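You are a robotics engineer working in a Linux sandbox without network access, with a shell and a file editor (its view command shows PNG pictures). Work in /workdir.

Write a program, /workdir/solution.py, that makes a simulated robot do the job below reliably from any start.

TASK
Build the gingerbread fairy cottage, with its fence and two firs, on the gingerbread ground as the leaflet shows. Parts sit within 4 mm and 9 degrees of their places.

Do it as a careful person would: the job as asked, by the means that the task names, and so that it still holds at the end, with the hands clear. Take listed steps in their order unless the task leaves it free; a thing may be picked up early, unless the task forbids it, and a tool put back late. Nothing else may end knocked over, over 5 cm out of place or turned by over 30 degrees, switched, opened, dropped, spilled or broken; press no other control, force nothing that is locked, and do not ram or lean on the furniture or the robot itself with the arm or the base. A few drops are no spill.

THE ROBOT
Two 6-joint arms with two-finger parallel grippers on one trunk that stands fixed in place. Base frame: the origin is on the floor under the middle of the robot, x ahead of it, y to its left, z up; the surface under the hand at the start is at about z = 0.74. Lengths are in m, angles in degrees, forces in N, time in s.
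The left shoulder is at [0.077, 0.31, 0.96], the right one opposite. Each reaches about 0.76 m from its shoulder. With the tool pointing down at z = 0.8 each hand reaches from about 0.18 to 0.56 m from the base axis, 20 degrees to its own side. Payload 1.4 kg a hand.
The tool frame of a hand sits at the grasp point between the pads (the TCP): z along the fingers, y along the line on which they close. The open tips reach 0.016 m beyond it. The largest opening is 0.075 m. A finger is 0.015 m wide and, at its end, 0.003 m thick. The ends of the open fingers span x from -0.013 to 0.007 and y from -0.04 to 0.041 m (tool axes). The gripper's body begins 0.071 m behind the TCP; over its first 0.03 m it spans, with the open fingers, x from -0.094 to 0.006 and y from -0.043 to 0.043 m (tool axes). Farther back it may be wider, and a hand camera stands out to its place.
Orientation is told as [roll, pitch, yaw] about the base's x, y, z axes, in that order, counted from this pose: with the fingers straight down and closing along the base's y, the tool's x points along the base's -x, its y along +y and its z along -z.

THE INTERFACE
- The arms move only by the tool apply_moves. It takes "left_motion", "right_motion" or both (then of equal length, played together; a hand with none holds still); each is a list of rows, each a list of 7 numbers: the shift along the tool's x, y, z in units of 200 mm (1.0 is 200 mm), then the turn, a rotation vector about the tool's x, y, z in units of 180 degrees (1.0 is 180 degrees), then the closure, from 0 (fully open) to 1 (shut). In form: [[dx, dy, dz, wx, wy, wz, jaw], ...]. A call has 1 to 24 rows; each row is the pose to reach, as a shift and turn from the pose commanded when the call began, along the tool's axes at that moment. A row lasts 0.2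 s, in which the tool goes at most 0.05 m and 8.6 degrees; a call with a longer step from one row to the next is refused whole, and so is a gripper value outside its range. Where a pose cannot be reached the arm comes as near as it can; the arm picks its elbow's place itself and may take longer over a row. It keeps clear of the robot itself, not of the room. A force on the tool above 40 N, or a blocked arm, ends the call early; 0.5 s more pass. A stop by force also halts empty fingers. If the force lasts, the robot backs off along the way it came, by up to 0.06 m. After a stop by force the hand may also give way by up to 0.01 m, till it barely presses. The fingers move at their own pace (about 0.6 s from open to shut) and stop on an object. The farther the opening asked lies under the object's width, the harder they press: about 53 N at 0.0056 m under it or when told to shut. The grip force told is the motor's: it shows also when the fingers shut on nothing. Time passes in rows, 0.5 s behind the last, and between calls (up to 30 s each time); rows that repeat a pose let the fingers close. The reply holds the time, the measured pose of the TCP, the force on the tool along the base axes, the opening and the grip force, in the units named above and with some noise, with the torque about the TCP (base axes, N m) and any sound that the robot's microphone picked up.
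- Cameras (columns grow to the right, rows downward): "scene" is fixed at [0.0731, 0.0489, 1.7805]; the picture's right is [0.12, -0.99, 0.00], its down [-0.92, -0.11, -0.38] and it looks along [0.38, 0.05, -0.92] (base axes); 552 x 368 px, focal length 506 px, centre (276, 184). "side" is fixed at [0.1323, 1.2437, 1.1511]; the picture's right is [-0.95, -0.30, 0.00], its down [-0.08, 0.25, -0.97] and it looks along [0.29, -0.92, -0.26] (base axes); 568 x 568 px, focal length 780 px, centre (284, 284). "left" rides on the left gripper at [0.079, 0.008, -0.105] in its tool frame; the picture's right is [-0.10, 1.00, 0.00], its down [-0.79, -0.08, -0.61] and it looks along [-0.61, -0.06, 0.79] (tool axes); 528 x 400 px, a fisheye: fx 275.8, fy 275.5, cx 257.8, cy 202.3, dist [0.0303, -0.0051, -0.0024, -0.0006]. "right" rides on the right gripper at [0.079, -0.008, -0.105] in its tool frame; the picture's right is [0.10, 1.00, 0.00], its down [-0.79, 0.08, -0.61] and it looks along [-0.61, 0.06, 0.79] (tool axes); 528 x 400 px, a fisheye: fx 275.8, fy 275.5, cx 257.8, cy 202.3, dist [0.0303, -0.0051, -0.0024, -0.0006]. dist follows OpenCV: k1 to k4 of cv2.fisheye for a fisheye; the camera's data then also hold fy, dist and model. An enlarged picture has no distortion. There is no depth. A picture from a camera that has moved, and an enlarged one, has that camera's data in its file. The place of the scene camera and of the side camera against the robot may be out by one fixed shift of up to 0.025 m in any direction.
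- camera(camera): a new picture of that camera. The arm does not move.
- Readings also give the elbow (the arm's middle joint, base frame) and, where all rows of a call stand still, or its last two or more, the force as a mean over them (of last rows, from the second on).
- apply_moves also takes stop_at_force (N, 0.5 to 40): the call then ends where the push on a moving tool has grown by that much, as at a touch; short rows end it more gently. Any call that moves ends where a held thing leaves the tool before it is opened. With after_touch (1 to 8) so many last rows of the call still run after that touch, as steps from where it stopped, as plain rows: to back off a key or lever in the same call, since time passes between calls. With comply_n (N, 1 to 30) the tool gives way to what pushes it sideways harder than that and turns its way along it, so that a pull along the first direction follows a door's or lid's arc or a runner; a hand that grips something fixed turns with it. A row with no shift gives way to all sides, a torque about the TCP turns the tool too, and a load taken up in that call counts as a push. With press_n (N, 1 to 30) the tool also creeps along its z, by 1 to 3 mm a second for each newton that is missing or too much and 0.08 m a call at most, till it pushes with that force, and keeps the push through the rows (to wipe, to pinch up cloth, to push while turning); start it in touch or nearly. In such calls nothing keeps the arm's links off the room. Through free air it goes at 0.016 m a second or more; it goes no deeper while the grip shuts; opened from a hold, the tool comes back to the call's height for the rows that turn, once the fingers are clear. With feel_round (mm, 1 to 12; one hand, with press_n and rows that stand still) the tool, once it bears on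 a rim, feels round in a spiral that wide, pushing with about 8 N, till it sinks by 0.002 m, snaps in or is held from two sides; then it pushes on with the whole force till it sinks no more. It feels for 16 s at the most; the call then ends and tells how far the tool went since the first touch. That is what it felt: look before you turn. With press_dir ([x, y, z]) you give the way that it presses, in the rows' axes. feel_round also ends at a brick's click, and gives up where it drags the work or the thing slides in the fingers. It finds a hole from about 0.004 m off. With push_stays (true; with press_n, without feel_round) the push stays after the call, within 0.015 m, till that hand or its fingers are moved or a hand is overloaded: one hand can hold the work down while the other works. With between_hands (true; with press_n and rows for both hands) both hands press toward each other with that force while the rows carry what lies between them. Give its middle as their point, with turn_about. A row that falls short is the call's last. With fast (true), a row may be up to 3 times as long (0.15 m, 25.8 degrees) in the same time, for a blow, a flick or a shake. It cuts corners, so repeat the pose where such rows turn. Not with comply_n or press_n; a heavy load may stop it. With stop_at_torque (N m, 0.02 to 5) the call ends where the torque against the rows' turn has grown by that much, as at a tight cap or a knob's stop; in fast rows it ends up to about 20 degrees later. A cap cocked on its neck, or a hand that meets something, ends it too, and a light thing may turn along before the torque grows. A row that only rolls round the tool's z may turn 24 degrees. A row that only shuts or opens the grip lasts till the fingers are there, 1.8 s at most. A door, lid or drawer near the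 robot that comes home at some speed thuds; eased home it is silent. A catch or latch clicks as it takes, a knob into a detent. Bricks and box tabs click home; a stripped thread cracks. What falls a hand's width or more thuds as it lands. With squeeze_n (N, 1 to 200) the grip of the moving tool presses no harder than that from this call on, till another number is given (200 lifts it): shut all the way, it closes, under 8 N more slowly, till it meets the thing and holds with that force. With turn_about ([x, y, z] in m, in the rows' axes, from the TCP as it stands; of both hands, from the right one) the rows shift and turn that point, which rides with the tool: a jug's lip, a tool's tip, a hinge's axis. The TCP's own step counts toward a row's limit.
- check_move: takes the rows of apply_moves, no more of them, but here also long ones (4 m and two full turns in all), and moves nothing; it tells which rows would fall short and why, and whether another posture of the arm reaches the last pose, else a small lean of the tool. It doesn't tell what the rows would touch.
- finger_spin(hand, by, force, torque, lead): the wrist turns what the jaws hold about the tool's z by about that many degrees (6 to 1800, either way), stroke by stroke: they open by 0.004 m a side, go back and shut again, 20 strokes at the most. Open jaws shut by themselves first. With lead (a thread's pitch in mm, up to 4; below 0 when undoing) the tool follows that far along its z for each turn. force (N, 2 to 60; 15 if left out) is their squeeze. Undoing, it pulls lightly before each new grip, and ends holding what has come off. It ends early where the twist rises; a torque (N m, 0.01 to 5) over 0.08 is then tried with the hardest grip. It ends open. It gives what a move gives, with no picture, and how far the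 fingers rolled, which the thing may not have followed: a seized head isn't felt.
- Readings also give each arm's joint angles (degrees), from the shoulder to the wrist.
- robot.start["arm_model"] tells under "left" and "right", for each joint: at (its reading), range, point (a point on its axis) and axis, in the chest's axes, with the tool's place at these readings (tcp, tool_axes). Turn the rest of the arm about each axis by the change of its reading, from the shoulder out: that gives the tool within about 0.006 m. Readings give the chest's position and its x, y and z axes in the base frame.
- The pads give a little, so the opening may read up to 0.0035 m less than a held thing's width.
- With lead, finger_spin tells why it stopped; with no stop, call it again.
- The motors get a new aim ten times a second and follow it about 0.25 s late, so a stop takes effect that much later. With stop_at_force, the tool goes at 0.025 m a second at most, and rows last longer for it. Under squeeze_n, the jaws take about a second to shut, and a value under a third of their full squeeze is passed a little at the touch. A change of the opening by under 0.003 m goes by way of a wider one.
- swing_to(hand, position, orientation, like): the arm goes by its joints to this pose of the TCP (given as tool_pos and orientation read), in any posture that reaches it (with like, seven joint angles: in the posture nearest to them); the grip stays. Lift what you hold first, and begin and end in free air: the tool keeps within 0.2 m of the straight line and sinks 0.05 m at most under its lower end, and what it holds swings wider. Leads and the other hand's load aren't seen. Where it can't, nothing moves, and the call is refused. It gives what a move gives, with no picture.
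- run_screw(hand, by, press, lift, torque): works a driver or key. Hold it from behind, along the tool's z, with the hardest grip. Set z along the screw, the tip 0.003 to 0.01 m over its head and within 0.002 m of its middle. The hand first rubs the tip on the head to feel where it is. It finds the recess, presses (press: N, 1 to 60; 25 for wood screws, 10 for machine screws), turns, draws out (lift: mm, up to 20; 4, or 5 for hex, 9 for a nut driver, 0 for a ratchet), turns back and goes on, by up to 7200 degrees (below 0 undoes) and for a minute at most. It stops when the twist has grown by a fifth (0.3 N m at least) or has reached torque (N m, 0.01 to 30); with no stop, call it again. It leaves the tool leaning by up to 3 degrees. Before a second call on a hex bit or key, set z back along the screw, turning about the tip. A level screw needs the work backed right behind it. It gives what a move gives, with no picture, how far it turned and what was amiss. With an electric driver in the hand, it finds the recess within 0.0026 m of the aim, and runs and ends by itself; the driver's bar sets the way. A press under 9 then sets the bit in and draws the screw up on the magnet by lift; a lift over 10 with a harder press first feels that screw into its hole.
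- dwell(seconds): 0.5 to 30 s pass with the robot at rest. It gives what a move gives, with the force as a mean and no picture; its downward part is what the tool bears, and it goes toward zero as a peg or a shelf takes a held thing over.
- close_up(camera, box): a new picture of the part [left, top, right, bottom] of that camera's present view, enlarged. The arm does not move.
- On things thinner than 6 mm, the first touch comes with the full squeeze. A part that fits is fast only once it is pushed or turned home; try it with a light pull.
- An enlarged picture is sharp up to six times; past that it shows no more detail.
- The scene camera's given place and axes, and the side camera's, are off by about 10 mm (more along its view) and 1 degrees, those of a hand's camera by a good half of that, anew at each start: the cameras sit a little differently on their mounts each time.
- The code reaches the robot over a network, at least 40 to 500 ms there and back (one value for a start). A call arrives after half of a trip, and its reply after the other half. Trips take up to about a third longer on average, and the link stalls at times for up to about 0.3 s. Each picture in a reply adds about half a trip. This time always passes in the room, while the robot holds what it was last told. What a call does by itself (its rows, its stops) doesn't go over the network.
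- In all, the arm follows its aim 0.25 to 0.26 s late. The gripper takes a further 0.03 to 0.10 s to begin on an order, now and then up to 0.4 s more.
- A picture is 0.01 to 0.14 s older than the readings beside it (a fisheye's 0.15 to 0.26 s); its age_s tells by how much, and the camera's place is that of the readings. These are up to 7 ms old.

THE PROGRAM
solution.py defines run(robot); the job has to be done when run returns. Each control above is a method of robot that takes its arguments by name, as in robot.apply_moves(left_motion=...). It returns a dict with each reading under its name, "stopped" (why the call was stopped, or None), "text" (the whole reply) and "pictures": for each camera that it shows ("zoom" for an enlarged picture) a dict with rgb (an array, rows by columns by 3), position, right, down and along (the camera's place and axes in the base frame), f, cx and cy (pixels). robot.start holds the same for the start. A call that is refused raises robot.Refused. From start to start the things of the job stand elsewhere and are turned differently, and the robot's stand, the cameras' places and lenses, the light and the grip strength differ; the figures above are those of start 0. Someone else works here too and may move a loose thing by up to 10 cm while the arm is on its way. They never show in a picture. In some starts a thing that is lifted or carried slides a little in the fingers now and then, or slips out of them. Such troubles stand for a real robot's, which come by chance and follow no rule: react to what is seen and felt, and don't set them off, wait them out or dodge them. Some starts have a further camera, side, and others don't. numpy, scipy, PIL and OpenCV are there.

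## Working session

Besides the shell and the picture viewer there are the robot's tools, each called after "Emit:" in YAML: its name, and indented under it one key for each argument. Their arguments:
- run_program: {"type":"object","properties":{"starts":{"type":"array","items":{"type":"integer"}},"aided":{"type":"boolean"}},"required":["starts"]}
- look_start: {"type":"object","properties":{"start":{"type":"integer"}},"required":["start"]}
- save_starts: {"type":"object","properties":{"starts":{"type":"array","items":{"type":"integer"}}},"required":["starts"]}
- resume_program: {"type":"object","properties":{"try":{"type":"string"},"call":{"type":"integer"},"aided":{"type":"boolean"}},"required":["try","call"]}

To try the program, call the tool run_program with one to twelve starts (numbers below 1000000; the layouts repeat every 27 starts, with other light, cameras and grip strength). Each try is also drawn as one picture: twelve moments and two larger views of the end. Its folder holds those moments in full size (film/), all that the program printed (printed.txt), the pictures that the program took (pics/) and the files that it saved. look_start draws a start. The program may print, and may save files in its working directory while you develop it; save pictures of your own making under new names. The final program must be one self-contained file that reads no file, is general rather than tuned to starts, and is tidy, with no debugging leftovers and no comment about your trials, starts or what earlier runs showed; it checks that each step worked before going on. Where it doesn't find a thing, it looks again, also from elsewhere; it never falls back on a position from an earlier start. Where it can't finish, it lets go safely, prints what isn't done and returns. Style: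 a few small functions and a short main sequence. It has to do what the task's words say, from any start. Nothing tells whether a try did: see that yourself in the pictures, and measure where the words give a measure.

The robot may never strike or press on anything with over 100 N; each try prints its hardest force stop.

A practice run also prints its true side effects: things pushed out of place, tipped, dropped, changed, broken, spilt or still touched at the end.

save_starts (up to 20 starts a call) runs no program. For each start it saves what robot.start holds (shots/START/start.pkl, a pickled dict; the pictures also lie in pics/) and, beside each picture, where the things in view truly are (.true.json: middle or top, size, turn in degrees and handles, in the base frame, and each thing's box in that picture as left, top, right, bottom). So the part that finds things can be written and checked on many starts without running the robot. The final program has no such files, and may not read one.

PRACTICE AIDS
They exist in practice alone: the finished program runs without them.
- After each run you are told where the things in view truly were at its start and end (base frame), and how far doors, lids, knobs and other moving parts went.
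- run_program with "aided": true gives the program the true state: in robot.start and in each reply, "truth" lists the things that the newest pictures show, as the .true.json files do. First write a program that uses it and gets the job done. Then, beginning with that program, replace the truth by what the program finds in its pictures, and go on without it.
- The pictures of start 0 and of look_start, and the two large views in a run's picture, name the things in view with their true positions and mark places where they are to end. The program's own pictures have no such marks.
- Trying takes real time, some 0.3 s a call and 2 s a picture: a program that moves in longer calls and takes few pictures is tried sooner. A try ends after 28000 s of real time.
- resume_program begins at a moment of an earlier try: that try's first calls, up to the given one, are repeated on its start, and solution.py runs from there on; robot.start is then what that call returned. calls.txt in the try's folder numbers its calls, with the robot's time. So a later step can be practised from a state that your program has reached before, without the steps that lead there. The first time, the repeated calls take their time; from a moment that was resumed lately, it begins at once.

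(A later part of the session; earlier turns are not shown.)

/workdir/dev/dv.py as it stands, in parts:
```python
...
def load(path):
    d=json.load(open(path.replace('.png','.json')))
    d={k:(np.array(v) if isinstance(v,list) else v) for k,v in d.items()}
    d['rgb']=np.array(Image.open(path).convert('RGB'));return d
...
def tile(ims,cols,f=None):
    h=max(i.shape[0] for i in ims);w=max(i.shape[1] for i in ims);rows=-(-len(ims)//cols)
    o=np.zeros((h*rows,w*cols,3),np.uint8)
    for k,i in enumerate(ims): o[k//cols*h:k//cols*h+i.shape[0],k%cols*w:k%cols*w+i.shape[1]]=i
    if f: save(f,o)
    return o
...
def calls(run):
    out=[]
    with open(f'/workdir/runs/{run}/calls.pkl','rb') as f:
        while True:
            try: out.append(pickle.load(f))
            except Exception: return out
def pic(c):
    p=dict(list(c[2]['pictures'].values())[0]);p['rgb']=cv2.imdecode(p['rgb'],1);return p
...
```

```bash
cd /workdir && cat src/40_arm.py src/50_room.py src/60_look.py
```

```text
# ---------------------------------------------------------------- the arms

LIMITS = np.array([[-148, 173], [-88, 118], [24, 175], [-88, 88], [2, 178], [-118, 118]])
UPPER_ARM, FOREARM, KINK = 264, np.hypot(245, 60), np.arctan2(60, 245)
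DOWN = spin(Y, 180)
WIDEST = 75


def chain(side, q):
    """The frames of shoulder, elbow, forearm's end, wrist and tool at the joint angles q."""
    q = np.moveaxis(q, -1, 0)
    shoulder = shift(60, 300 * side, 960) @ spin(Z, -side * q[0]) @ shift(20) @ spin(Y, q[1])
    elbow = shoulder @ shift(z=UPPER_ARM) @ spin(Y, q[2])
    bend = elbow @ shift(-60, 0, 245) @ spin(Y, q[3])
    wrist = bend @ shift(z=74) @ spin(X, side * (90 - q[4]))
    return shoulder, elbow, bend, wrist, wrist @ spin(Z, -side * q[5]) @ shift(44, 0, 166.5)


def joints(side, T):
    """The joint angles for tool poses; too far a pose gives a straight elbow."""
    x, y, z = np.moveaxis(put(T, np.array([[-44, 0, -166.5]]))[..., 0, :] - (60, 300 * side, 960), -1, 0)
    turn = np.arctan2(y, x)
    R = spin(Z, -np.degrees(turn)) @ T
    pitch = np.arctan2(R[..., 0, 2], R[..., 2, 2]) % (2 * np.pi)
    lean, roll = np.arcsin(-R[..., 1, 2].clip(-1, 1)), np.arctan2(R[..., 1, 0], R[..., 1, 1])
    out, up = np.hypot(x, y) - 20 - 74 * np.sin(pitch), z - 74 * np.cos(pitch)
    fold = np.arccos(((out ** 2 + up ** 2 - UPPER_ARM ** 2 - FOREARM ** 2) / (2 * UPPER_ARM * FOREARM)).clip(-1, 1))
    lift = np.arctan2(out, up) - np.arctan2(FOREARM * np.sin(fold), UPPER_ARM + FOREARM * np.cos(fold))
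    angles = -side * turn, lift, fold + KINK, pitch - lift - fold - KINK, np.pi / 2 - side * lean, -side * roll
    return np.degrees(np.stack(angles, -1))


def box_distance(points, low, high):
    return np.maximum(np.subtract(low, points), points - high).max(-1)


class Hand:
    """The shape of a gripper with its camera, in the tool's frame."""
    middle, radius = np.array([0, 0, -95]), 135
    corners = np.r_[grid((-97, 7), (-45, 45), (-69, -100)), grid((65, 110), (-25, 25), (-95, -150)),
                    grid((-76, -12), (-32, 32), (-205,))]

    def __init__(self, opening):
        self.opening = opening
        self.tips = grid((-7, 7), (-opening / 2 - 3, opening / 2 + 3), (16,))

    def distance(self, points):
        x, y, z = np.moveaxis(points, -1, 0)
        side, back = np.abs(y) - self.opening / 2, np.interp(z, (-62, -47, -26, 16), (-95, -65, -41, -7))
        finger = np.max([x - 7, 0.75 * (back - x), z - 16, -71 - z, -side, side - 3 - 0.2 * (16 - z)], 0)
        motor = np.max([np.hypot(x + 44, y) - 32, z + 100, -205 - z], 0)
        boxes = [box_distance(points, *ends) for ends in (((-97, -45, -100), (7, 45, -69)),
                 ((65, -25, -150), (110, 25, -95)), ((-44, -15, -145), (65, 15, -120)))]
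        return np.min([finger, motor, *boxes], 0)

    def cloud(self):
        points = grid(np.arange(-97, 112, 8), np.arange(-56, 57, 8), np.arange(-200, 17, 8))
        return np.r_[points[np.abs(self.distance(points) + 1) < 4], self.tips]


def camera_pose(picture):
    T = pose(np.multiply(picture["position"], 1000))
    T[:3, :3] = Rotation.from_matrix(np.transpose([picture[k] for k in ("right", "down", "along")])).as_matrix()
    return T


class Arm:
    """One arm. q and T are where it truly is, once its offsets are known; aim is what it was last told."""

    def __init__(self, robot, name):
        self.robot, self.name, self.side = robot, name, 1 if name == "left" else -1
        self.offset, self.cast = np.zeros(6), np.zeros(2)
        self.read(robot.start)
        self.aim, self.opening, self.load, self.grasp = self.reading, self.width, None, None
        self.lens = robot.start["pictures"][name]
        self.mount = self.told_mount = inv(self.T) @ camera_pose(self.lens)

    def tool(self, q):
        return chain(self.side, q)[-1]

    def solve(self, T):
        return joints(self.side, T)

    def ease(self, q):
        """How many degrees the joints keep from their limits."""
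        told = q - self.offset
        return np.minimum(told - LIMITS[:, 0], LIMITS[:, 1] - told).min(-1)

    @property
    def q(self):
        return self.reading + self.offset

    @property
    def T(self):
        return self.tool(self.q)

    def balls(self, q):
        """The middles of balls of 50 mm radius that cover the links."""
        _, elbow, bend, wrist, _ = chain(self.side, q)
        return np.concatenate([put(elbow, np.array([[0, 0, -90], [0, 0, 0], [-60, 0, 70], [-60, 0, 150]])),
                               put(bend, np.array([[0, 0, 0], [-60, 0, 74]])), put(wrist, np.zeros((1, 3)))], -2)

    def read(self, reply):
        told = pose(np.multiply(reply[self.name + "_tool_pos"], 1000))
        told[:3, :3] = Rotation.from_euler("xyz", reply[self.name + "_orientation"], degrees=True).as_matrix()
        self.reading, self.width = self.solve(told @ DOWN), reply[self.name + "_width"] * 1000
        if getattr(self, "load", None):
            self.load.T = self.T @ inv(self.grasp)

    def anchor(self):
        """Tells the arm to stay where it is, so that its aim is known."""
        T = self.tool(self.reading)
        angles = Rotation.from_matrix((T @ inv(DOWN))[:3, :3]).as_euler("xyz", degrees=True)
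        self.aim = self.reading
        self.read(self.robot.swing_to(hand=self.name, position=(T[:3, 3] / 1000).tolist(), orientation=angles.tolist()))

    def play(self, path, **options):
        """Plays joint angles, one set to a row."""
        for part in np.array_split(np.asarray(path) - self.offset, -(-len(path) // 24)):
            steps = gap(self.tool(self.aim), self.tool(part)) / (200, 200, 200, 180, 180, 180)
            rows = np.c_[steps, np.full(len(steps), np.clip(1 - self.opening / WIDEST, 0, 1))]
            reply = self.robot.apply_moves(**{self.name + "_motion": rows.tolist()}, **options)
            self.aim = part[-1]
            self.read(reply)
            if reply["stopped"] or any("out of reach" in key for key in reply):
                self.anchor()
                raise Trouble(f"the {self.name} arm was stopped: {reply['stopped'] or 'out of reach'}")

    def follow(self, path, pace=1.0, rest=0):
        """Goes along close-set joint angles, starting and ending gently."""
        path = np.r_[[self.aim + self.offset], path]
        T = self.tool(path)
        steps = gap(T[:-1], T[1:])
        effort = np.max([norm(steps[:, :3]) / 46, norm(steps[:, 3:]) / 8, np.abs(np.diff(path, axis=0)).max(1) / 12], 0)
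        marks = np.r_[0, np.cumsum(effort + 1e-9)]
        rows = np.cumsum([0.5] + [1] * int(marks[-1] / pace) + [0.5] + [0] * rest)
        self.play(np.transpose([np.interp(rows / rows[-1] * marks[-1], marks, column) for column in path.T]))

    def jaws(self, opening, **options):
        self.opening = opening
        self.play([self.aim + self.offset], **options)

    def photo(self, target, radius):
        """An enlarged picture of a ball of space, with the joint readings at that moment."""
        x, y, z = put(inv(self.T @ self.mount), target[None])[0]
        size = np.array(self.lens["rgb"].shape[1::-1])
        spot = self.lens["f"] * np.arctan2(np.hypot(x, y), z) * unit(np.array([x, y])) + (self.lens["cx"], self.lens["cy"])
        half = np.clip(self.lens["f"] * np.arctan2(radius, norm(np.array([x, y, z]))), 40, 190)
        spot = spot.clip(half, size - half)
        box = np.r_[spot - half, spot + half].round().tolist()
        picture = self.robot.close_up(camera=self.name, box=box)["pictures"]["zoom"]
        self.reading = self.solve(camera_pose(picture) @ inv(self.told_mount))
        return picture


# ---------------------------------------------------------------- moving among the things

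class Part:
    def __init__(self, shape, T=None):
        self.shape, self.T = shape, T

    @property
    def centre(self):
        return put(self.T, self.shape.middle[None])[0]


class Room:
    """The two arms and what is known to stand about."""

    def __init__(self, robot):
        self.arms = Arm(robot, "left"), Arm(robot, "right")
        self.ground, self.parts = Part(GROUND), []
        self.leaflet, self.floor = np.zeros((0, 3)), 900.0

    def other(self, arm):
        return self.arms[arm is self.arms[0]]

    def known(self, but=()):
        return [part for part in self.parts if part.T is not None and part not in but]

    def blockers(self, but=()):
        return [(part.shape, part.T) for part in self.known(but)] + [(Hand(arm.width), arm.T) for arm in self.arms]

    def obstacles(self, arm, but=(), alone=False):
        """Points that the arm has to keep off, each with a radius."""
        other = self.other(arm)
        points = [self.leaflet] + [put(part.T, part.shape.cloud) for part in self.known((arm.load, *but))]
        if alone:
            return lifted(np.concatenate(points), 0)
        points.append(put(other.T, Hand(other.width).cloud()))
        return np.r_[lifted(np.concatenate(points), 0), lifted(other.balls(other.q), 50)]

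    def clearance(self, arm, q, obstacles):
        """How far the arm and its load keep from the obstacles, the table and the trunk, at each of the joint angles."""
        T, balls, hand = arm.tool(q), arm.balls(q), Hand(max(arm.opening, arm.width))
        outer = [hand.tips, hand.corners] + ([put(inv(arm.grasp), thin(arm.load.shape.cloud, 80))] if arm.load else [])
        x, y, z = np.moveaxis(put(T, np.concatenate(outer)), -1, 0)
        trunk = np.minimum(np.maximum(x - 150, z - 920), np.hypot(x - 70, np.abs(y) - 300) - 60)
        least = np.minimum(z - self.floor, np.minimum(trunk, x - 70)).min(-1)
        least = np.minimum(least, hand_clearance(hand, T, obstacles))
        if arm.load:
            least = np.minimum(least, hand_clearance(arm.load.shape, T @ inv(arm.grasp), obstacles))
        high = obstacles[obstacles[:, 2] > 880]
        high = np.r_[high[high[:, 3] > 0], thin(high, 150)]
        return np.minimum(least, (norm(balls[:, :, None] - high[:, :3]) - high[:, 3]).min((1, 2), initial=999) - 50)

    def route(self, arm, goal, margin=18):
        """Joint angles that lead clear of everything to the goal, by way of further postures if need be."""
        start, obstacles = arm.aim + arm.offset, self.obstacles(arm)
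        ends = self.clearance(arm, np.array([start, goal]), obstacles)

        def leg(a, b):
            return np.linspace(a, b, int(np.abs(b - a).max() / 2) + 2)

        def clear(path):
            away = np.array([norm(path - start), norm(path - goal)])
            needed = np.minimum(margin, (ends[:, None] - 2 + away / 2).min(0))
            return all((self.clearance(arm, path[k::4], obstacles) >= needed[k::4]).all() for k in (2, 0, 1, 3) if k < len(path))

        if clear(leg(start, goal)):
            return leg(start, goal)
        for size in 0.5, 1, 2:
            share = RANDOM.uniform(-0.1, 1.1, (120, 1)).clip(0, 1)
            ways = start + share * (goal - start) + size * RANDOM.normal((0, -14, -3, 6, 0, 0), (8, 10, 12, 10, 10, 10), (120, 6))
            ways = ways[(arm.ease(ways) > 3) & (self.clearance(arm, ways, obstacles) > margin + 8)]
            ways = ways[np.argsort(norm(ways - start) + norm(ways - goal))]
            outs = [way for way in ways[np.argsort(norm(ways - start))][:20] if clear(leg(start, way))]
            ins = [way for way in ways[np.argsort(norm(ways - goal))][:20] if clear(leg(way, goal))]
            pairs = [(a, a) for a in outs] + [(b, b) for b in ins] + [(a, b) for a in outs for b in ins]
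            pairs.sort(key=lambda p: norm(p[0] - start) + norm(p[1] - p[0]) + norm(goal - p[1]))
            for a, b in pairs[:60]:
                path = np.r_[leg(start, a), leg(a, b), leg(b, goal)]
                if clear(path):
                    return path
        return None

    def travel(self, arm, goal, rest=0):
        path = self.route(arm, goal)
        other = self.other(arm)
        if path is None and not other.load and norm(other.q - REST) > 10:
            self.park(other)
            path = self.route(arm, goal)
        if path is None:
            raise Trouble(f"no free way for the {arm.name} arm")
        arm.follow(path, rest=rest)

    def park(self, arm):
        path = self.route(arm, REST)
        if path is None:
            raise Trouble(f"no free way back for the {arm.name} arm")
        arm.follow(path)

    def stands(self, arm, target, near, far, count=5000):
        """Random postures from which the arm's camera sees the target clear of its fingers, and the camera's places."""
        heading, dip, roll, up, aside = RANDOM.uniform((0, 95, 0, -24, -22), (360, 180, 360, -12, 22), (count, 5)).T
        camera = (pose(target) @ spin(Z, heading) @ spin(Y, dip) @ pose(np.outer(-RANDOM.uniform(near, far, count), Z))
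                  @ spin(Z, roll) @ spin(X, up) @ spin(Y, aside))
        q = arm.solve(camera @ inv(arm.mount))
        fine = (arm.ease(q) > 6) & (np.abs(q[:, 4] - 90) < 65)
        return q[fine], camera[fine, :3, 3]


def hand_clearance(shape, poses, obstacles):
    """How far a shape keeps from the obstacles in each of its poses, up to 40 mm."""
    middles = put(poses, shape.middle[None])[:, 0]
    reach = shape.radius + 40 + obstacles[:, 3]
    close = box_distance(obstacles[:, :3], middles.min(0), middles.max(0)) < reach
    obstacles, reach = obstacles[close], reach[close]
    which, point = np.nonzero(norm(obstacles[:, :3] - middles[:, None]) < reach)
    local = np.einsum("ni,nij->nj", obstacles[point, :3] - poses[which, :3, 3], poses[which, :3, :3])
    least = np.full(len(poses), 40.0)
    np.minimum.at(least, which, shape.distance(local) - obstacles[point, 3])
    return least


REST = np.array([-35, -10, 85, 80, 90, -30.0])

# ---------------------------------------------------------------- looking

def snap(room, arm, target, radius, but=()):
    picture = arm.photo(target, radius)
    return View(picture, arm.T @ arm.mount, arm.cast, room.blockers(but))


def rows_between(q, others):
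    """Roughly how many rows the way between postures takes."""
    return np.abs((others - q) / (5, 5, 6, 8, 8, 8)).max(-1)


def free_stands(room, arm, target, near, far, count=120):
    """Postures that see the target and are clear of everything, the nearest first, with the camera's places."""
    q, eyes = room.stands(arm, target, near, far)
    order = np.argsort(rows_between(arm.q, q) + RANDOM.exponential(12, len(q)))[:count]
    order = order[room.clearance(arm, q[order], room.obstacles(arm)) > 25] if len(q) else order
    if not len(order):
        raise Trouble(f"the {arm.name} camera finds no place to look from")
    return q[order], eyes[order]


def overlook(room, arm, target, radius):
    """A picture of a patch of the table, steeply from above."""
    q, eyes = free_stands(room, arm, target, 1.5 * radius, 2.3 * radius, 300)
    slant = np.degrees(np.arccos(unit(eyes - target)[:, 2]))
    merit = norm(eyes - target) / radius * 20 - np.abs(slant - 35) - rows_between(arm.q, q) / 2
    room.travel(arm, q[merit.argmax()], rest=1)
    return snap(room, arm, target, radius)


def vantage(room, arm, parts, target, radius, eyes_before=()):
    """Moves the camera to where it tells most about the parts, beyond what earlier pictures tell."""
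    q, eyes = free_stands(room, arm, target, max(170, 2.2 * radius), max(330, 3.5 * radius))
    other = room.other(arm)
    blockers = [(part.shape, part.T) for part in room.known()] + [(Hand(other.width), other.T)]
    before = [0.3 * np.eye(6) + sum(insight(part.shape, part.T, eye, blockers) for eye in eyes_before) for part in parts]
    merit = [sum(np.linalg.slogdet(old + insight(part.shape, part.T, eye, blockers))[1] for part, old in zip(parts, before))
             for eye in eyes[:30]]
    room.travel(arm, q[np.argmax(merit - 0.06 * rows_between(arm.q, q[:30]))], rest=1)


def scatter(shape, lying, target, radius, count):
    """Random poses round the target; lying is a pose of the shape at the right height."""
    x, y, heading = RANDOM.uniform((-radius, -radius, 0), (radius, radius, 360), (count, 3)).T
    return pose(np.c_[x + target[0], y + target[1], 0 * x]) @ spin(Z, heading) @ lying


def calibrate(room, sightings):
    """Finds the joints' offsets, the cameras' mounts and the ground's pose that explain the sightings of the ground."""
    first = room.ground.T
    expected = np.array([1.2, 1.2, 1.2, 3, 3, 3, 5, 5, 8, 0.8, 0.8, 0.8])

    def adopt(numbers):
        room.ground.T = first @ nudge(numbers[24:])
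        for arm, own in zip(room.arms, (numbers[:12], numbers[12:24])):
            arm.offset, arm.mount = own[:6], arm.told_mount @ nudge(own[6:])

    def errors(numbers):
        adopt(numbers)
        T = room.ground.T
        rows = [numbers[:12] / expected, numbers[12:24] / expected, [(T[2, 3] - LAWN) / 1.5], T[:2, 2] / 0.003]
        for arm in room.arms:
            if sightings[arm]:
                readings, seen = map(np.array, zip(*sightings[arm]))
                rows.append(gap(T, arm.tool(readings + arm.offset) @ arm.mount @ seen).ravel() / np.tile([0.7] * 3 + [0.15] * 3, len(seen)))
        return np.concatenate(rows)

    adopt(least_squares(errors, np.zeros(30), loss="soft_l1", f_scale=2).x)


def sight_ground(room, arm, view, poses, spread):
    """The ground's pose in the camera's frame, or None."""
    for T in seek(GROUND, poses, spread, [view])[:3]:
        (T,), (agreement,) = fit([(GROUND, T, (30, 30, 30, 6, 6, 6))], [view], doubt=[1e-3] * 6, reaches=(8, 6, 4, 3, 2, 1.5, 1, 1))
        if agreement > 0.4:
            return inv(view.T) @ T
    return None


def behind(ground):
    """Points on the nearest place where the leaflet can stand, leaning back behind the ground."""
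    far = put(ground, grid((-160, 160), (-110, 110), (0,)))[:, 0].max()
    y, up = grid(np.arange(-150, 201, 20), np.arange(0, 270, 20)).T
    return np.c_[far + 10 + 0.45 * up, ground[1, 3] + y, TABLE + up]


def learn_arms(room):
    """Finds the ground, and from how it looks in several postures learns where the hands and cameras truly are."""
    sightings = {arm: [] for arm in room.arms}
    for arm in room.arms:
        for _ in range(12):
            if len(sightings[arm]) == 6:
                break
            rough = 1 if not sightings[arm] else 0.4
            if room.ground.T is None:
                target = np.array([460, 50, LAWN])
                view = overlook(room, arm, target, 260)
                poses = scatter(GROUND, pose((0, 0, LAWN)), target, 220, 60000)
            else:
                target = room.ground.T[:3, 3]
                q, _ = free_stands(room, arm, target, 280, 420, 300)
                novelty = np.min([norm((q - old) * (1, 1, 1, 1, 1, 0.6)) for old, _ in sightings[arm] or [(arm.q, 0)]], 0)
                room.travel(arm, q[np.argmax(novelty * bool(sightings[arm]) - rows_between(arm.q, q))], rest=1)
                view = snap(room, arm, target, 160 + 50 * rough)
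                poses = room.ground.T @ nudge(RANDOM.normal(size=(8000, 6)) * (30, 30, 10, 2, 2, 3) * rough)
            seen = sight_ground(room, arm, view, poses, np.array([6, 6, 10, 2, 2, 3]))
            if seen is not None:
                sightings[arm].append((arm.reading, seen))
                room.ground.T = view.T @ seen if room.ground.T is None else room.ground.T
                calibrate(room, sightings)
                room.leaflet = behind(room.ground.T)
        else:
            raise Trouble("the ground is not to be found")
        room.park(arm)
    return sightings
```

```bash
cd /workdir && cat dev/rec.py dev/exp1.py dev/dv.py dev/fake.py dev/t6.py dev/t5.py; ls runs | tail -30; ls runs/009_start1 | head; nproc; free -g
```

```text
# ======== development only
import pickle, time, os, traceback
LOG = []
class Spy:
    def __init__(s, robot):
        s.robot = robot; s.start = robot.start; s.Refused = robot.Refused; s.truth = {}; s.n = 0; s.t = 0; s.wait = 0; s.last = robot.start
        s.f = open('calls.pkl', 'wb'); s.note(robot.start, 'start', {})
    def note(s, r, name, kw):
        d = {k: v for k, v in r.items() if k != 'pictures'}
        d['pictures'] = {k: {**p, 'rgb': cv2.imencode('.png', np.uint8(p['rgb']))[1]} for k, p in r.get('pictures', {}).items()}
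        pickle.dump((name, kw, d), s.f); s.f.flush(); s.t = r.get('t', s.t)
        if 'truth' in r: s.truth = r['truth']
        if 'left_width' in r: s.last = r
    def __getattr__(s, name):
        def call(**kw):
            r = getattr(s.robot, name)(**kw); s.n += 1; s.note(r, name, kw); return r
        return call
def truth_pose(t):
    n = t['name']; c = np.array(t['centre']) * 1e3; yaw = t.get('yaw', 0)
    if 'ground' in n: return GROUND, pose((c[0], c[1], LAWN)) @ spin(Z, yaw)
    if 'roof' in n and 'board' not in n: return ROOF, pose(c - (0, 0, 9)) @ spin(Z, yaw)
    if 'roll' in n: return ROLL, pose(c) @ spin(Z, yaw) @ spin(X, 90)
    for key, shape in (('doorway', DOORWAY_GABLE), ('window', WINDOW_GABLE), ('wall', WALL), ('cottage door', DOOR), ('fence', FENCE), ('forked', FORK), ('pointed', POINT)):
        if key in n: return shape, pose(c) @ spin(Z, yaw) @ spin(X, 90 - t['tilt']) @ pose(-shape.middle)
    return None, None
import json
def run(robot):
    robot = Spy(robot); room = Room(robot); t0 = time.process_time()
    start = int(os.getcwd().split('start')[-1])
    photo = Arm.photo
    tag = ['cal']
    def logged(arm, target, radius):
        p = photo(arm, target, radius); LOG.append(dict(tag=tag[0], arm=arm.name, call=robot.n, reading=arm.reading, width=arm.width)); return p
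    Arm.photo = logged
    try:
        for arm in room.arms:
            arm.anchor(); arm.jaws(75); room.park(arm)
        s = learn_arms(room)
        print('cal', robot.t, [a.offset.round(1) for a in room.arms], room.ground.T[:3, 3].round(1), time.process_time() - t0)
        cal = {a.name: (a.offset, a.mount, a.told_mount, s[a]) for a in room.arms}
        pickle.dump((cal, room.ground.T), open('cal.pkl', 'wb'))
        for arm in room.arms:
            tag[0] = 'tile'
            for x, y in ((560, 400), (330, 500), (330, 250)) if arm.side > 0 else ((540, -230), (330, -130), (560, -30)):
                overlook(room, arm, np.array([x, y, 770.]), 200)
            room.park(arm)
        things = {}
        for cam in ('scene', 'side'):
            for t in json.load(open(f'/workdir/shots/{start}/pics/000_{cam}.true.json'))['things']:
                things[tuple(t['centre'])] = t
        for t in things.values():
            shape, T = truth_pose(t)
            if shape and shape is not GROUND: room.parts.append(Part(shape, T))
        room.floor = 790
        g = put(room.ground.T, grid((-160, 160), (-110, 110), (0,)))[:, 0].max()
        room.leaflet = np.array([(g + 10 + h * .45, room.ground.T[1, 3] + y, TABLE + h) for y in range(-150, 201, 20) for h in range(0, 280, 20)])
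        done = set()
        for part in room.parts[::1 if start % 2 else -1]:
            if part.shape in done and part.shape is not ROOF: continue
            done.add(part.shape)
            arm = room.arms[0 if part.centre[1] > 100 else 1]; eyes = []
            tag[0] = room.parts.index(part)
            for k in range(3):
                try: vantage(room, arm, [part], part.centre, part.shape.radius + 10, eyes)
                except Trouble as e: print(e); continue
                eyes.append(snap(room, arm, part.centre, part.shape.radius + 12).T[:3, 3])
        tag[0] = 'stroke'; ST = []
        for arm in room.arms: room.park(arm)
        for arm, spot, yaw, tilt in ((room.arms[0], (60, 20), 20, 0), (room.arms[1], (0, -40), -70, 25))[::1 if start % 2 else -1][:1]:
            T0 = pose((min(room.ground.T[0, 3] + spot[0], 520), room.ground.T[1, 3] + spot[1], 880)) @ spin(Z, yaw) @ spin(Y, -tilt) @ DOWN
            room.travel(arm, arm.solve(T0))
            for kind in 'ABCD':
                for k in range(6):
                    T = pose(np.r_[RANDOM.normal(size=2), 0]) @ T0
                    at = lambda h: arm.solve(shift(z=h) @ T)
                    kick = np.array([1, 0, 0, 0, 1, 1]); e = np.array([.5, .7, 1.2, .8, .8, .8])
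                    if kind == 'A': rows = [at(8), at(8), at(4), at(0)]
                    if kind == 'B': rows = [at(8) + kick * .7, at(8) + kick * .7, at(4), at(0)]
                    if kind == 'C': rows = [at(5) + e * (-1) ** j * (1 - j / 6) for j in range(6)] + [at(5), at(0)]
                    if kind == 'D': rows = [at(0) + e * (-1) ** j * (1 - j / 6) for j in range(6)] + [at(0)]
                    arm.play(rows); a = arm.q; 
                    if k < 3: snap(room, arm, room.ground.T[:3, 3] * .5 + T0[:3, 3] * (.5, .5, .5 * LAWN / 880), 110)
                    b = arm.q
                    arm.play([at(-4), at(-8)]); c = arm.q
                    ST.append((arm.side, kind, at(0), a, b, at(-8), c))
        pickle.dump(ST, open('strokes.pkl', 'wb'))
    except Exception:
        traceback.print_exc(file=__import__('sys').stdout)
    pickle.dump((LOG, [(p.shape.name, p.T) for p in room.parts]), open('log.pkl', 'wb'))
    print('end', robot.t, time.process_time() - t0)
import sys,json,pickle,time
sys.path.insert(0,'/workdir')
import main as M
from main import *
from PIL import Image
np.set_printoptions(precision=2,suppress=True,linewidth=170)
def load(path):
    d=json.load(open(path.replace('.png','.json')))
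    d={k:(np.array(v) if isinstance(v,list) else v) for k,v in d.items()}
    d['rgb']=np.array(Image.open(path).convert('RGB'));return d
def camT(p):
    R=np.c_[p['right'],p['down'],p['along']];u,_,v=np.linalg.svd(R)
    T=np.eye(4);T[:3,:3]=u@v;T[:3,3]=np.array(p['position'])*1e3;return T
def save(f,im): Image.fromarray(np.uint8(im)).save(f)
def tile(ims,cols,f=None):
    h=max(i.shape[0] for i in ims);w=max(i.shape[1] for i in ims);rows=-(-len(ims)//cols)
    o=np.zeros((h*rows,w*cols,3),np.uint8)
    for k,i in enumerate(ims): o[k//cols*h:k//cols*h+i.shape[0],k%cols*w:k%cols*w+i.shape[1]]=i
    if f: save(f,o)
    return o
def rectify(rgb,view,T,xr,yr,z,s=6,lines=(),gridstep=10,gain=1.4):
    xs=np.arange(xr[0],xr[1],1/s)+.5/s;ys=np.arange(yr[1],yr[0],-1/s)-.5/s
    A,B=np.meshgrid(xs,ys)
    uv=view.pixels(put(inv(view.T)@T,np.stack([A,B,0*A+z],-1))).astype(np.float32)
    im=np.uint8(np.clip(cv2.remap(rgb,uv[...,0],uv[...,1],cv2.INTER_CUBIC)*gain,0,255))
    o=im.copy()
    if gridstep:
      for x in range(int(np.ceil(xr[0]/gridstep))*gridstep,int(xr[1]),gridstep):
        u=int((x-xr[0])*s);cv2.line(o,(u,0),(u,im.shape[0]),(0,255,255),1)
      for y in range(int(np.ceil(yr[0]/gridstep))*gridstep,int(yr[1]),gridstep):
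        v=int((yr[1]-y)*s);cv2.line(o,(0,v),(im.shape[1],v),(0,255,255),1)
      im=cv2.addWeighted(im,.7,o,.3,0)
      for x in range(int(np.ceil(xr[0]/10))*10,int(xr[1]),10): cv2.putText(im,str(x),(int((x-xr[0])*s)+1,10),0,.4,(0,0,255))
      for y in range(int(np.ceil(yr[0]/10))*10,int(yr[1]),10): cv2.putText(im,str(y),(0,int((yr[1]-y)*s)-2),0,.4,(0,0,255))
    for p in lines:
        cv2.circle(im,(int(((p[0]-xr[0])*s-.5)*8),int(((yr[1]-p[1])*s-.5)*8)),10,(0,80,255),-1,cv2.LINE_AA,3)
    return im
def overlay(rgb,view,items,scale=1):
    im=cv2.resize(np.uint8(rgb),None,fx=scale,fy=scale,interpolation=cv2.INTER_CUBIC)
    for shape,T in items:
        for icing,colour,rows in features(shape,T,view.T[:3,3],list(items)+list(view.blockers)):
            for u,v in (view.pixels(put(inv(view.T)@T,rows[:,0]))+.5)*scale-.5:
                if abs(u)<5e3 and abs(v)<5e3: cv2.circle(im,(int(u*8),int(v*8)),8,(255,0,255) if icing else (0,255,255),-1,cv2.LINE_AA,3)
    return im
def calls(run):
    out=[]
    with open(f'/workdir/runs/{run}/calls.pkl','rb') as f:
        while True:
            try: out.append(pickle.load(f))
            except Exception: return out
def pic(c):
    p=dict(list(c[2]['pictures'].values())[0]);p['rgb']=cv2.imdecode(p['rgb'],1);return p
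exec(open('/workdir/dev/rec.py').read().split('def truth_pose')[1].join(['def truth_pose','']))
def truths(n):
    things={}
    for cam in('scene','side'):
        for t in json.load(open(f'/workdir/shots/{n}/pics/000_{cam}.true.json'))['things']: things[tuple(t['centre'])]=t
    return [(s,T) for s,T in map(truth_pose,things.values()) if s]
"kinematic stand-in for the robot: checks rows, gives blank pictures"
from dv import *
class Refused(Exception): pass
class Fake:
    Refused=Refused
    def __init__(s,n):
        s.start=pickle.load(open(f'/workdir/shots/{n}/start.pkl','rb'));s.t=0;s.T={};s.w={'left':.075,'right':.075};s.mount={};s.calls=0
        for h in s.w:
            T=pose(np.array(s.start[h+'_tool_pos'])*1e3);T[:3,:3]=Rotation.from_euler('xyz',s.start[h+'_orientation'],degrees=True).as_matrix();s.T[h]=T@DOWN
            s.mount[h]=inv(s.T[h])@camera_pose(s.start['pictures'][h])
    def reply(s):
        r={'t':s.t,'stopped':None};s.calls+=1
        for h in s.w:
            r[h+'_tool_pos']=s.T[h][:3,3]/1e3;r[h+'_orientation']=Rotation.from_matrix((s.T[h]@inv(DOWN))[:3,:3]).as_euler('xyz',degrees=True);r[h+'_width']=s.w[h];r[h+'_contact_force']=[0,0,0]
        return r
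    def swing_to(s,hand,position,orientation): return s.reply()
    def apply_moves(s,**kw):
        for h in s.w:
            if h+'_motion' in kw:
                rows=np.array(kw[h+'_motion']);assert 1<=len(rows)<=24
                T=s.T[h]@nudge(np.r_[np.zeros((1,6)),rows[:,:6]]*(200,200,200,180,180,180));g=gap(T[:-1],T[1:])
                assert norm(g[:,:3]).max()<50 and norm(g[:,3:]).max()<8.6,g
                s.T[h]=T[-1];s.w[h]=.075*(1-rows[-1,6]);s.t+=.2*len(rows)+.8
        return s.reply()
    def close_up(s,camera,box):
        C=s.T[camera]@s.mount[camera];s.t+=2.5
        return {'pictures':{'zoom':dict(rgb=np.zeros((528,528,3),np.uint8),f=600,cx=264,cy=264,position=C[:3,3]/1e3,right=C[:3,0],down=C[:3,1],along=C[:3,2])}}
from dv import *
D=pickle.load(open('cal2.pkl','rb'))
def model(side,q,told,x):
    T=chain(side,q+x[:6])[-1]
    B=shift(60,300*side,960)
    T=B@nudge(x[12:18])@inv(B)@T
    return T@told@nudge(x[6:12])
for name,free in (('offs+mount',range(12)),('+base shift',range(15)),('+base all',[*range(17)])):
  print(name)
  for n,side,told,G,S in D:
    q,seen=map(np.array,zip(*S));free=list(free)
    sig=np.array([2,2,2,4,4,4,8,8,10,1,1,1,20,20,20,2,2,2])[free]
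    def f(y):
        x=np.zeros(18);x[free]=y
        return np.r_[(gap(G,model(side,q,told,x)@seen)/([.7]*3+[.15]*3)).ravel(),y/sig]
    r=least_squares(f,np.zeros(len(free)),loss='soft_l1',f_scale=2);e=f(r.x)[:-len(free)].reshape(-1,6)
    print(' ',n,side,len(q),np.sqrt((e[:,:3]**2).mean()).round(2)*.7,np.sqrt((e[:,3:]**2).mean()).round(2)*.15,r.x.round(1))
from dv import *
D=[]
for n in (6,8):
    L=pickle.load(open(f'../runs/006_start{n}/log.pkl','rb'));G=truths(n)[0][1]
    for h,side in(('left',1),('right',-1)):
        S=[]
        for e in L:
            if e[0]=='pic' and e[1]==h:
                p=e[3]
                T=e[4].copy();T[:3,3]*=1e3
                if 'dist' in p:
                    K=np.array([[p['f'],0,p['cx']],[0,p['fy'],p['cy']],[0,0,1]]);K2=np.array([[300,0,400],[0,300,300],[0,0,1.]])
                    p=dict(p,rgb=cv2.fisheye.undistortImage(np.uint8(p['rgb']),K,np.array(p['dist']),Knew=K2,new_size=(800,600)),f=300,cx=400,cy=300)
                v=View(p,camera_pose(p));told=inv(T)@v.T
                seen=sight_ground(None,None,v,G@nudge(RANDOM.normal(size=(8000,6))*(20,20,10,2,2,3)),np.array([6,6,10,2,2,3]))
                if seen is not None: S.append((joints(side,T),seen))
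        print(n,h,len(S));D.append((n,side,told,G,S))
for n in (1,6,7,10):
    cal,_=pickle.load(open(f'../runs/009_start{n}/cal.pkl','rb'));G=truths(n)[0][1]
    for h,side in(('left',1),('right',-1)):
        D.append((n,side,cal[h][2],G,cal[h][3]))
pickle.dump(D,open('cal2.pkl','wb'))
002_start0
003_start10
004_start0
005_start10
005_start11
005_start8
006_start11
006_start6
006_start8
006_start9
007_start3
007_start9
008_start0
008_start1
008_start10
008_start11
008_start2
008_start3
008_start4
008_start5
008_start6
008_start7
008_start8
008_start9
009_start1
009_start10
009_start6
009_start7
cal.pkl
calls.pkl
calls.txt
film
film.png
log.pkl
pics
printed.txt
solution.py
strokes.pkl
2
               total        used        free      shared  buff/cache   available
Mem:               3           0           3           0           0           3
Swap:              0           0           0
```

```bash
cd /workdir && ls v | tail -80 | tr '\n' ' '; ls start0/pics; ls runs/009_start1/pics | wc -l; cat ls_truth.py; cat mont.py
```

```text
a.png b.png c.png s0.png s1.png s10.png s11.png s12.png s13.png s2.png s3.png s4.png s5.png s6.png s7.png s8.png s9.png 000_left.json
000_left.png
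000_right.json
000_right.png
000_scene.json
000_scene.png
000_side.json
000_side.png
128
import json,sys,pickle
for s in sys.argv[1:]:
    t=json.load(open(f'shots/{s}/pics/000_scene.true.json'))['things']
    st=pickle.load(open(f'shots/{s}/start.pkl','rb'))
    print('START',s, st['chest position'], st['left_tool_pos'], st['right_tool_pos'], list(st['pictures']), st['pictures']['scene']['position'], st['pictures']['scene']['rgb'].shape,st['pictures']['scene']['f'])
    print('  '+' | '.join(f"{x['name'].replace('cottage ','').replace(' half','').replace('gingerbread ','')} {x['centre'][0]:.3f},{x['centre'][1]:.3f},{x['centre'][2]:.3f} {x.get('yaw')}/{x.get('tilt')}" for x in t))
import sys
from PIL import Image
def mont(files,out,cols=2,scale=1):
    ims=[Image.open(f).convert('RGB') for f in files]
    ims=[i.resize((int(i.width*scale),int(i.height*scale)),Image.LANCZOS) for i in ims]
    w=max(i.width for i in ims);h=max(i.height for i in ims)
    rows=(len(ims)+cols-1)//cols
    M=Image.new('RGB',(w*cols,h*rows))
    for k,i in enumerate(ims): M.paste(i,((k%cols)*w,(k//cols)*h))
    M.save(out)
if __name__=='__main__':
    mont(sys.argv[4:],sys.argv[1],int(sys.argv[2]),float(sys.argv[3]))
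```

View /workdir/start0/pics/000_scene.png

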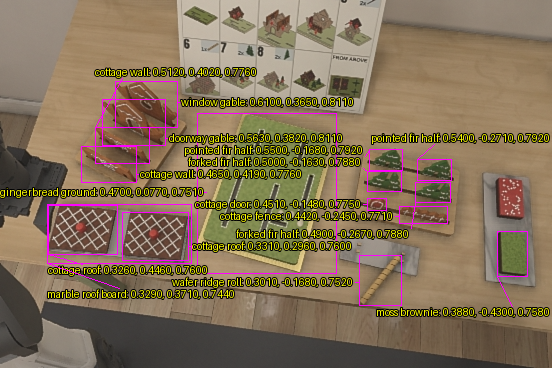

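View /workdir/runs/009_start1/film.png

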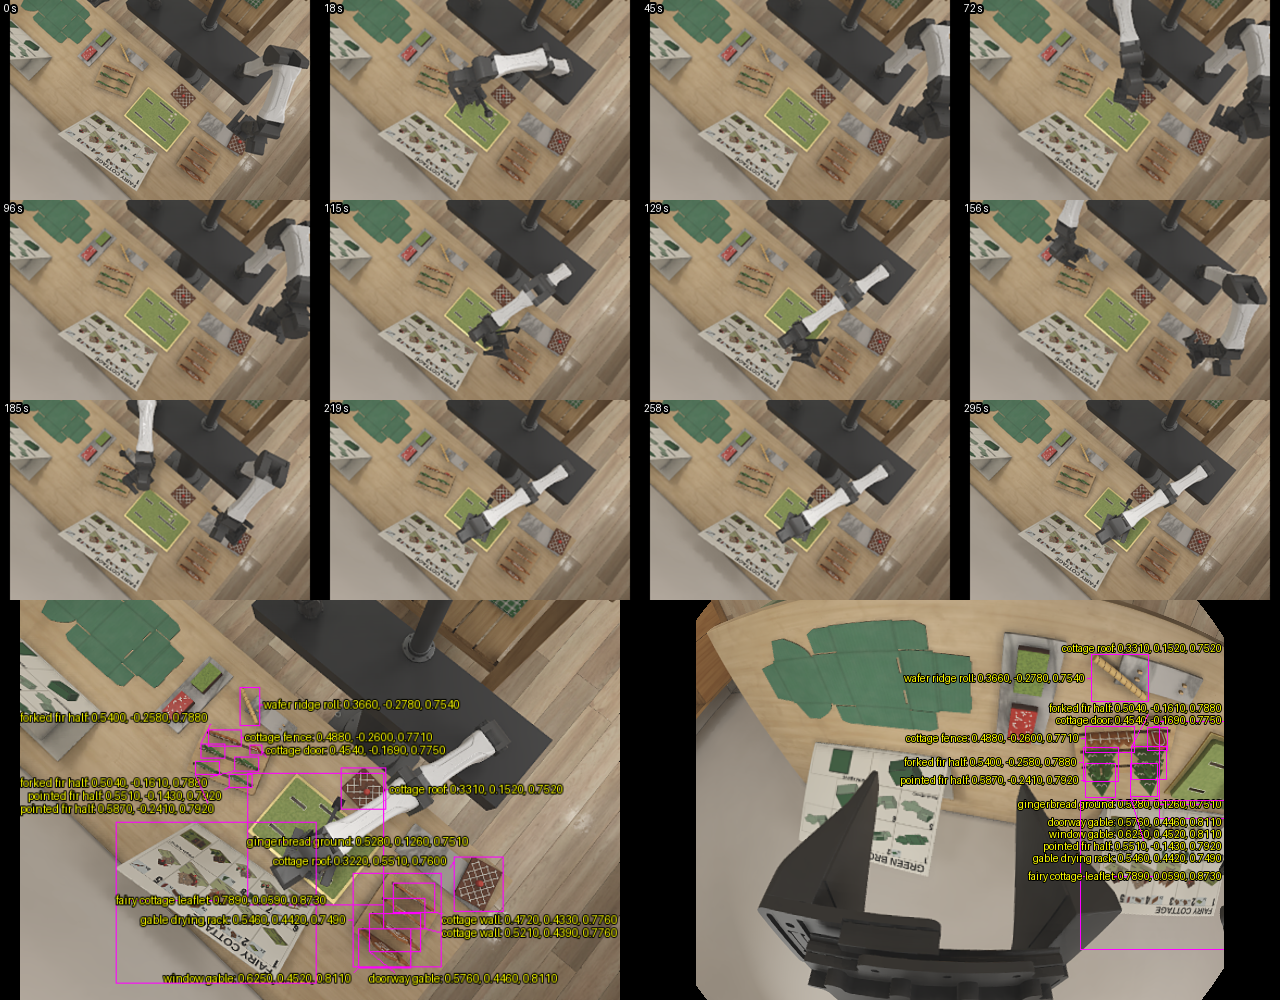

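```bash
cd /workdir/dev && cat > t7.py <<'E'
from dv import *
import sys
for n in (1,6,7,10):
    LOG,parts=pickle.load(open(f'../runs/009_start{n}/log.pkl','rb'))
    print(n,[(i,p[0]) for i,p in enumerate(parts)])
    print([(e['tag'],e['arm'][0],e['call']) for e in LOG if e['tag'] not in('cal','stroke')])
n=1
C=calls(f'009_start{n}');LOG,parts=pickle.load(open(f'../runs/009_start{n}/log.pkl','rb'))
ims=[cv2.resize(pic(C[e['call']])['rgb'],(264,264),interpolation=cv2.INTER_AREA) for e in LOG if isinstance(e['tag'],int)]
tile(ims,6,'../v/a.png')
E
python3 t7.py; ls ../runs/00[1-4]*/pics | head -60
```

```text
1 [(0, 'doorway gable'), (1, 'window gable'), (2, 'door'), (3, 'fence'), (4, 'wall'), (5, 'forked fir'), (6, 'pointed fir'), (7, 'wall'), (8, 'forked fir'), (9, 'pointed fir'), (10, 'roof'), (11, 'roof'), (12, 'roll')]
[('tile', 'l', 36), ('tile', 'l', 38), ('tile', 'l', 40), ('tile', 'r', 43), ('tile', 'r', 45), ('tile', 'r', 47), (0, 'l', 50), (0, 'l', 52), (0, 'l', 54), (1, 'l', 56), (1, 'l', 58), (1, 'l', 60), (2, 'r', 62), (2, 'r', 64), (2, 'r', 66), (3, 'r', 68), (3, 'r', 70), (3, 'r', 72), (4, 'l', 74), (4, 'l', 76), (4, 'l', 78), (5, 'r', 80), (5, 'r', 82), (5, 'r', 84), (6, 'r', 86), (6, 'r', 88), (6, 'r', 90), (10, 'l', 92), (10, 'l', 94), (10, 'l', 96), (11, 'l', 98), (11, 'l', 100), (11, 'l', 102), (12, 'r', 104), (12, 'r', 106), (12, 'r', 108)]
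6 [(0, 'doorway gable'), (1, 'window gable'), (2, 'door'), (3, 'fence'), (4, 'wall'), (5, 'forked fir'), (6, 'pointed fir'), (7, 'wall'), (8, 'forked fir'), (9, 'pointed fir'), (10, 'roof'), (11, 'roof'), (12, 'roll')]
[('tile', 'l', 34), ('tile', 'l', 36), ('tile', 'l', 38), ('tile', 'r', 41), ('tile', 'r', 43), ('tile', 'r', 45), (12, 'r', 48), (12, 'r', 50), (12, 'r', 52), (11, 'l', 54), (11, 'l', 56), (11, 'l', 58), (10, 'l', 60), (10, 'l', 62), (10, 'l', 64), (9, 'r', 66), (9, 'r', 68), (9, 'r', 70), (8, 'r', 72), (8, 'r', 74), (8, 'r', 76), (7, 'l', 78), (7, 'l', 80), (7, 'l', 82), (3, 'r', 84), (3, 'r', 86), (3, 'r', 88), (2, 'r', 90), (2, 'r', 92), (2, 'r', 94), (1, 'l', 96), (1, 'l', 98), (1, 'l', 100), (0, 'l', 102), (0, 'l', 104), (0, 'l', 106)]
7 [(0, 'doorway gable'), (1, 'window gable'), (2, 'door'), (3, 'fence'), (4, 'wall'), (5, 'forked fir'), (6, 'pointed fir'), (7, 'wall'), (8, 'forked fir'), (9, 'pointed fir'), (10, 'roof'), (11, 'roof'), (12, 'roll')]
[('tile', 'l', 39), ('tile', 'l', 41), ('tile', 'l', 43), ('tile', 'r', 46), ('tile', 'r', 48), ('tile', 'r', 50), (0, 'l', 53), (0, 'l', 55), (0, 'l', 57), (1, 'l', 59), (1, 'l', 61), (1, 'l', 63), (2, 'r', 65), (2, 'r', 67), (2, 'r', 69), (3, 'r', 71), (3, 'r', 73), (3, 'r', 75), (4, 'l', 77), (4, 'l', 79), (4, 'l', 81), (5, 'r', 83), (5, 'r', 85), (5, 'r', 87), (6, 'r', 89), (6, 'r', 91), (6, 'r', 93), (10, 'l', 95), (10, 'l', 97), (10, 'l', 99), (11, 'l', 101), (11, 'l', 103), (11, 'l', 105), (12, 'r', 107), (12, 'r', 109), (12, 'r', 111)]
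10 [(0, 'doorway gable'), (1, 'window gable'), (2, 'door'), (3, 'fence'), (4, 'wall'), (5, 'forked fir'), (6, 'pointed fir'), (7, 'wall'), (8, 'forked fir'), (9, 'pointed fir'), (10, 'roof'), (11, 'roof'), (12, 'roll')]
[('tile', 'l', 36), ('tile', 'l', 38), ('tile', 'l', 40), ('tile', 'r', 43), ('tile', 'r', 45), ('tile', 'r', 47), (12, 'r', 50), (12, 'r', 52), (12, 'r', 54), (11, 'l', 56), (11, 'l', 58), (11, 'l', 60), (10, 'l', 62), (10, 'l', 64), (10, 'l', 66), (9, 'r', 68), (9, 'r', 70), (9, 'r', 72), (8, 'r', 74), (8, 'r', 76), (8, 'r', 78), (7, 'l', 80), (7, 'l', 82), (7, 'l', 84), (3, 'r', 86), (3, 'r', 88), (3, 'r', 90), (2, 'r', 92), (2, 'r', 94), (2, 'r', 96), (1, 'l', 98), (1, 'l', 100), (1, 'l', 102), (0, 'l', 104), (0, 'l', 106), (0, 'l', 108)]
../runs/002_start0/pics:
000_left.json
000_left.png
000_right.json
000_right.png
000_scene.json
000_scene.png
000_side.json
000_side.png
001_zoom.json
001_zoom.png
002_zoom.json
002_zoom.png
003_zoom.json
003_zoom.png
004_zoom.json
004_zoom.png
005_zoom.json
005_zoom.png
006_zoom.json
006_zoom.png
007_zoom.json
007_zoom.png
008_zoom.json
008_zoom.png
009_zoom.json
009_zoom.png
011_zoom.json
011_zoom.png
012_zoom.json
012_zoom.png
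013_zoom.json
013_zoom.png
014_zoom.json
014_zoom.png
015_zoom.json
015_zoom.png

../runs/003_start10/pics:
000_left.json
000_left.png
000_right.json
000_right.png
000_scene.json
000_scene.png
000_side.json
000_side.png

../runs/004_start0/pics:
000_left.json
000_left.png
000_right.json
000_right.png
000_scene.json
000_scene.png
000_side.json
000_side.png
010_left.json
010_left.png
011_zoom.json
```

View /workdir/v/a.png

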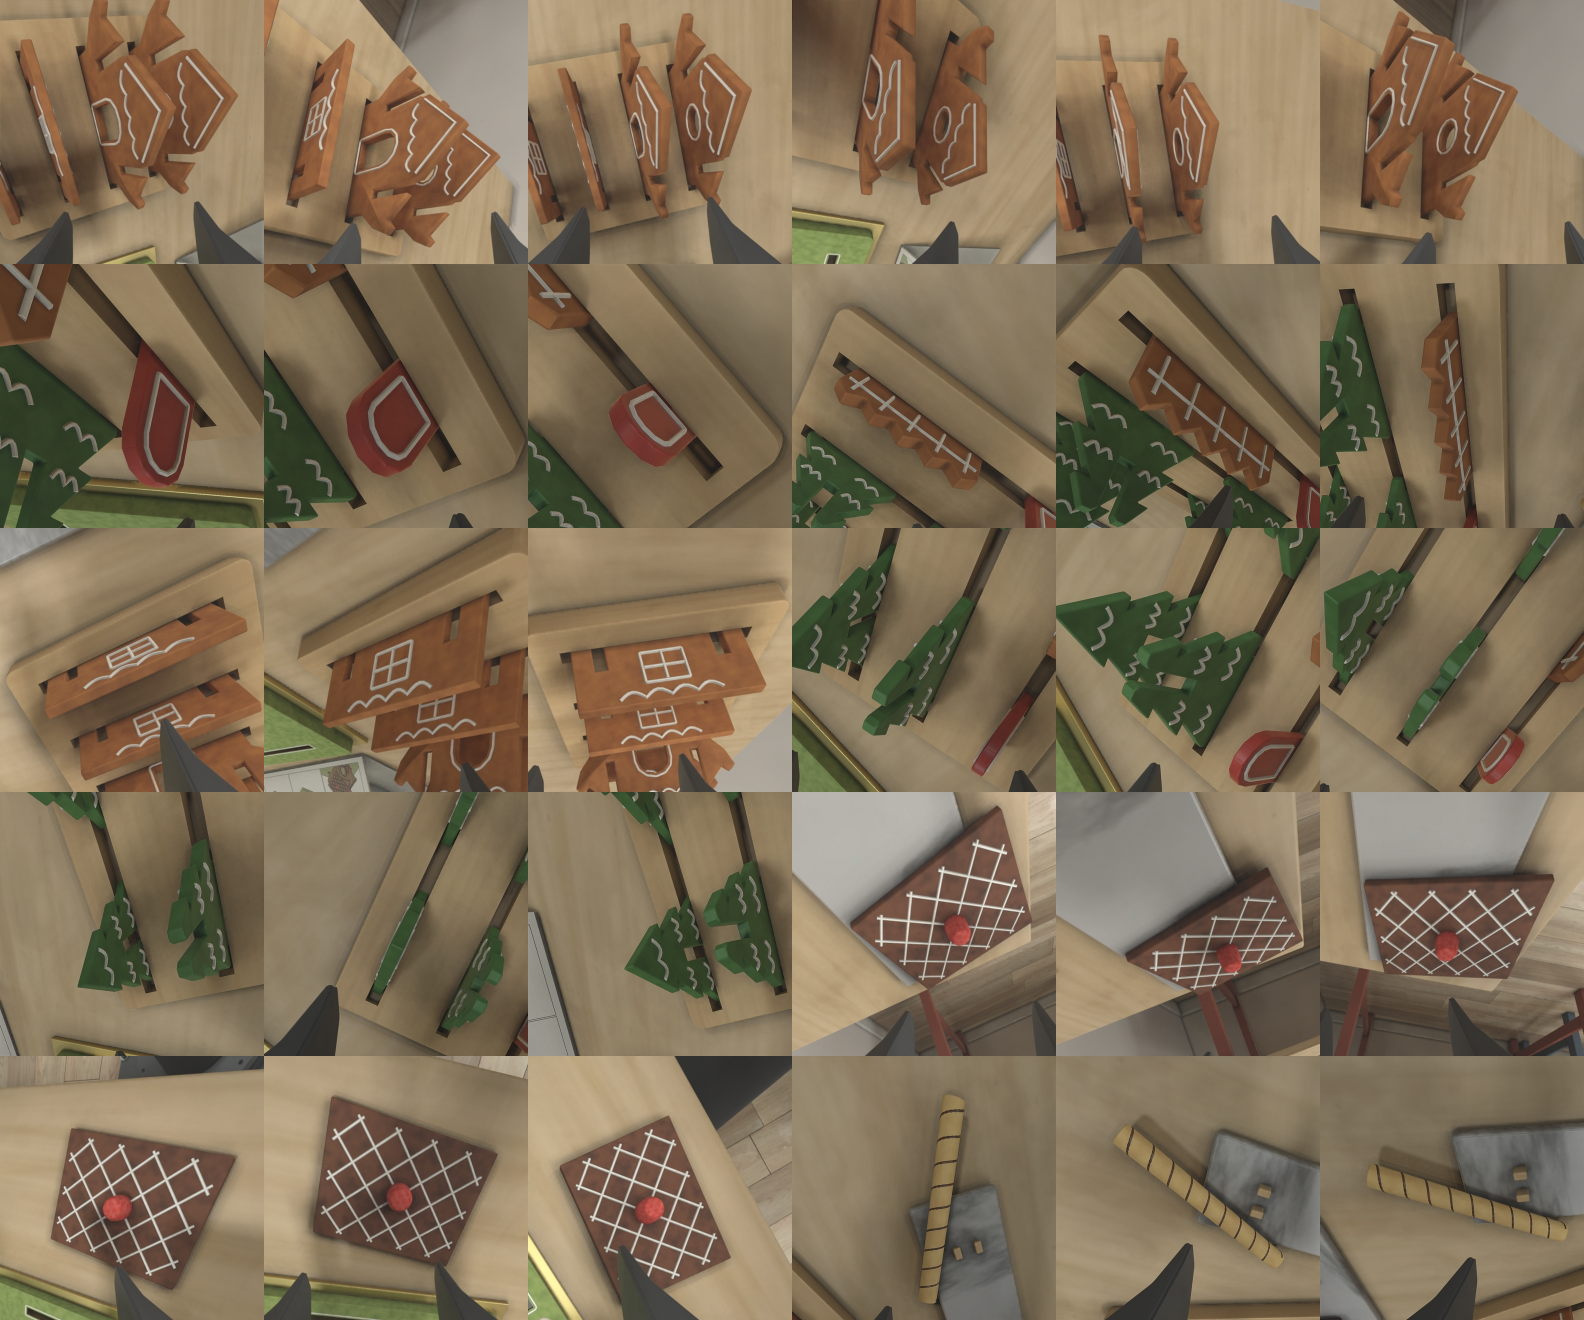

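```bash
cd /workdir && python3 mont.py v/a.png 4 0.6 runs/002_start0/pics/00[1-9]_zoom.png runs/002_start0/pics/01[1-3]_zoom.png; python3 -c "
from PIL import Image;print(Image.open('/workdir/v/a.png').size)"
```

```text
(1360, 1020)
```

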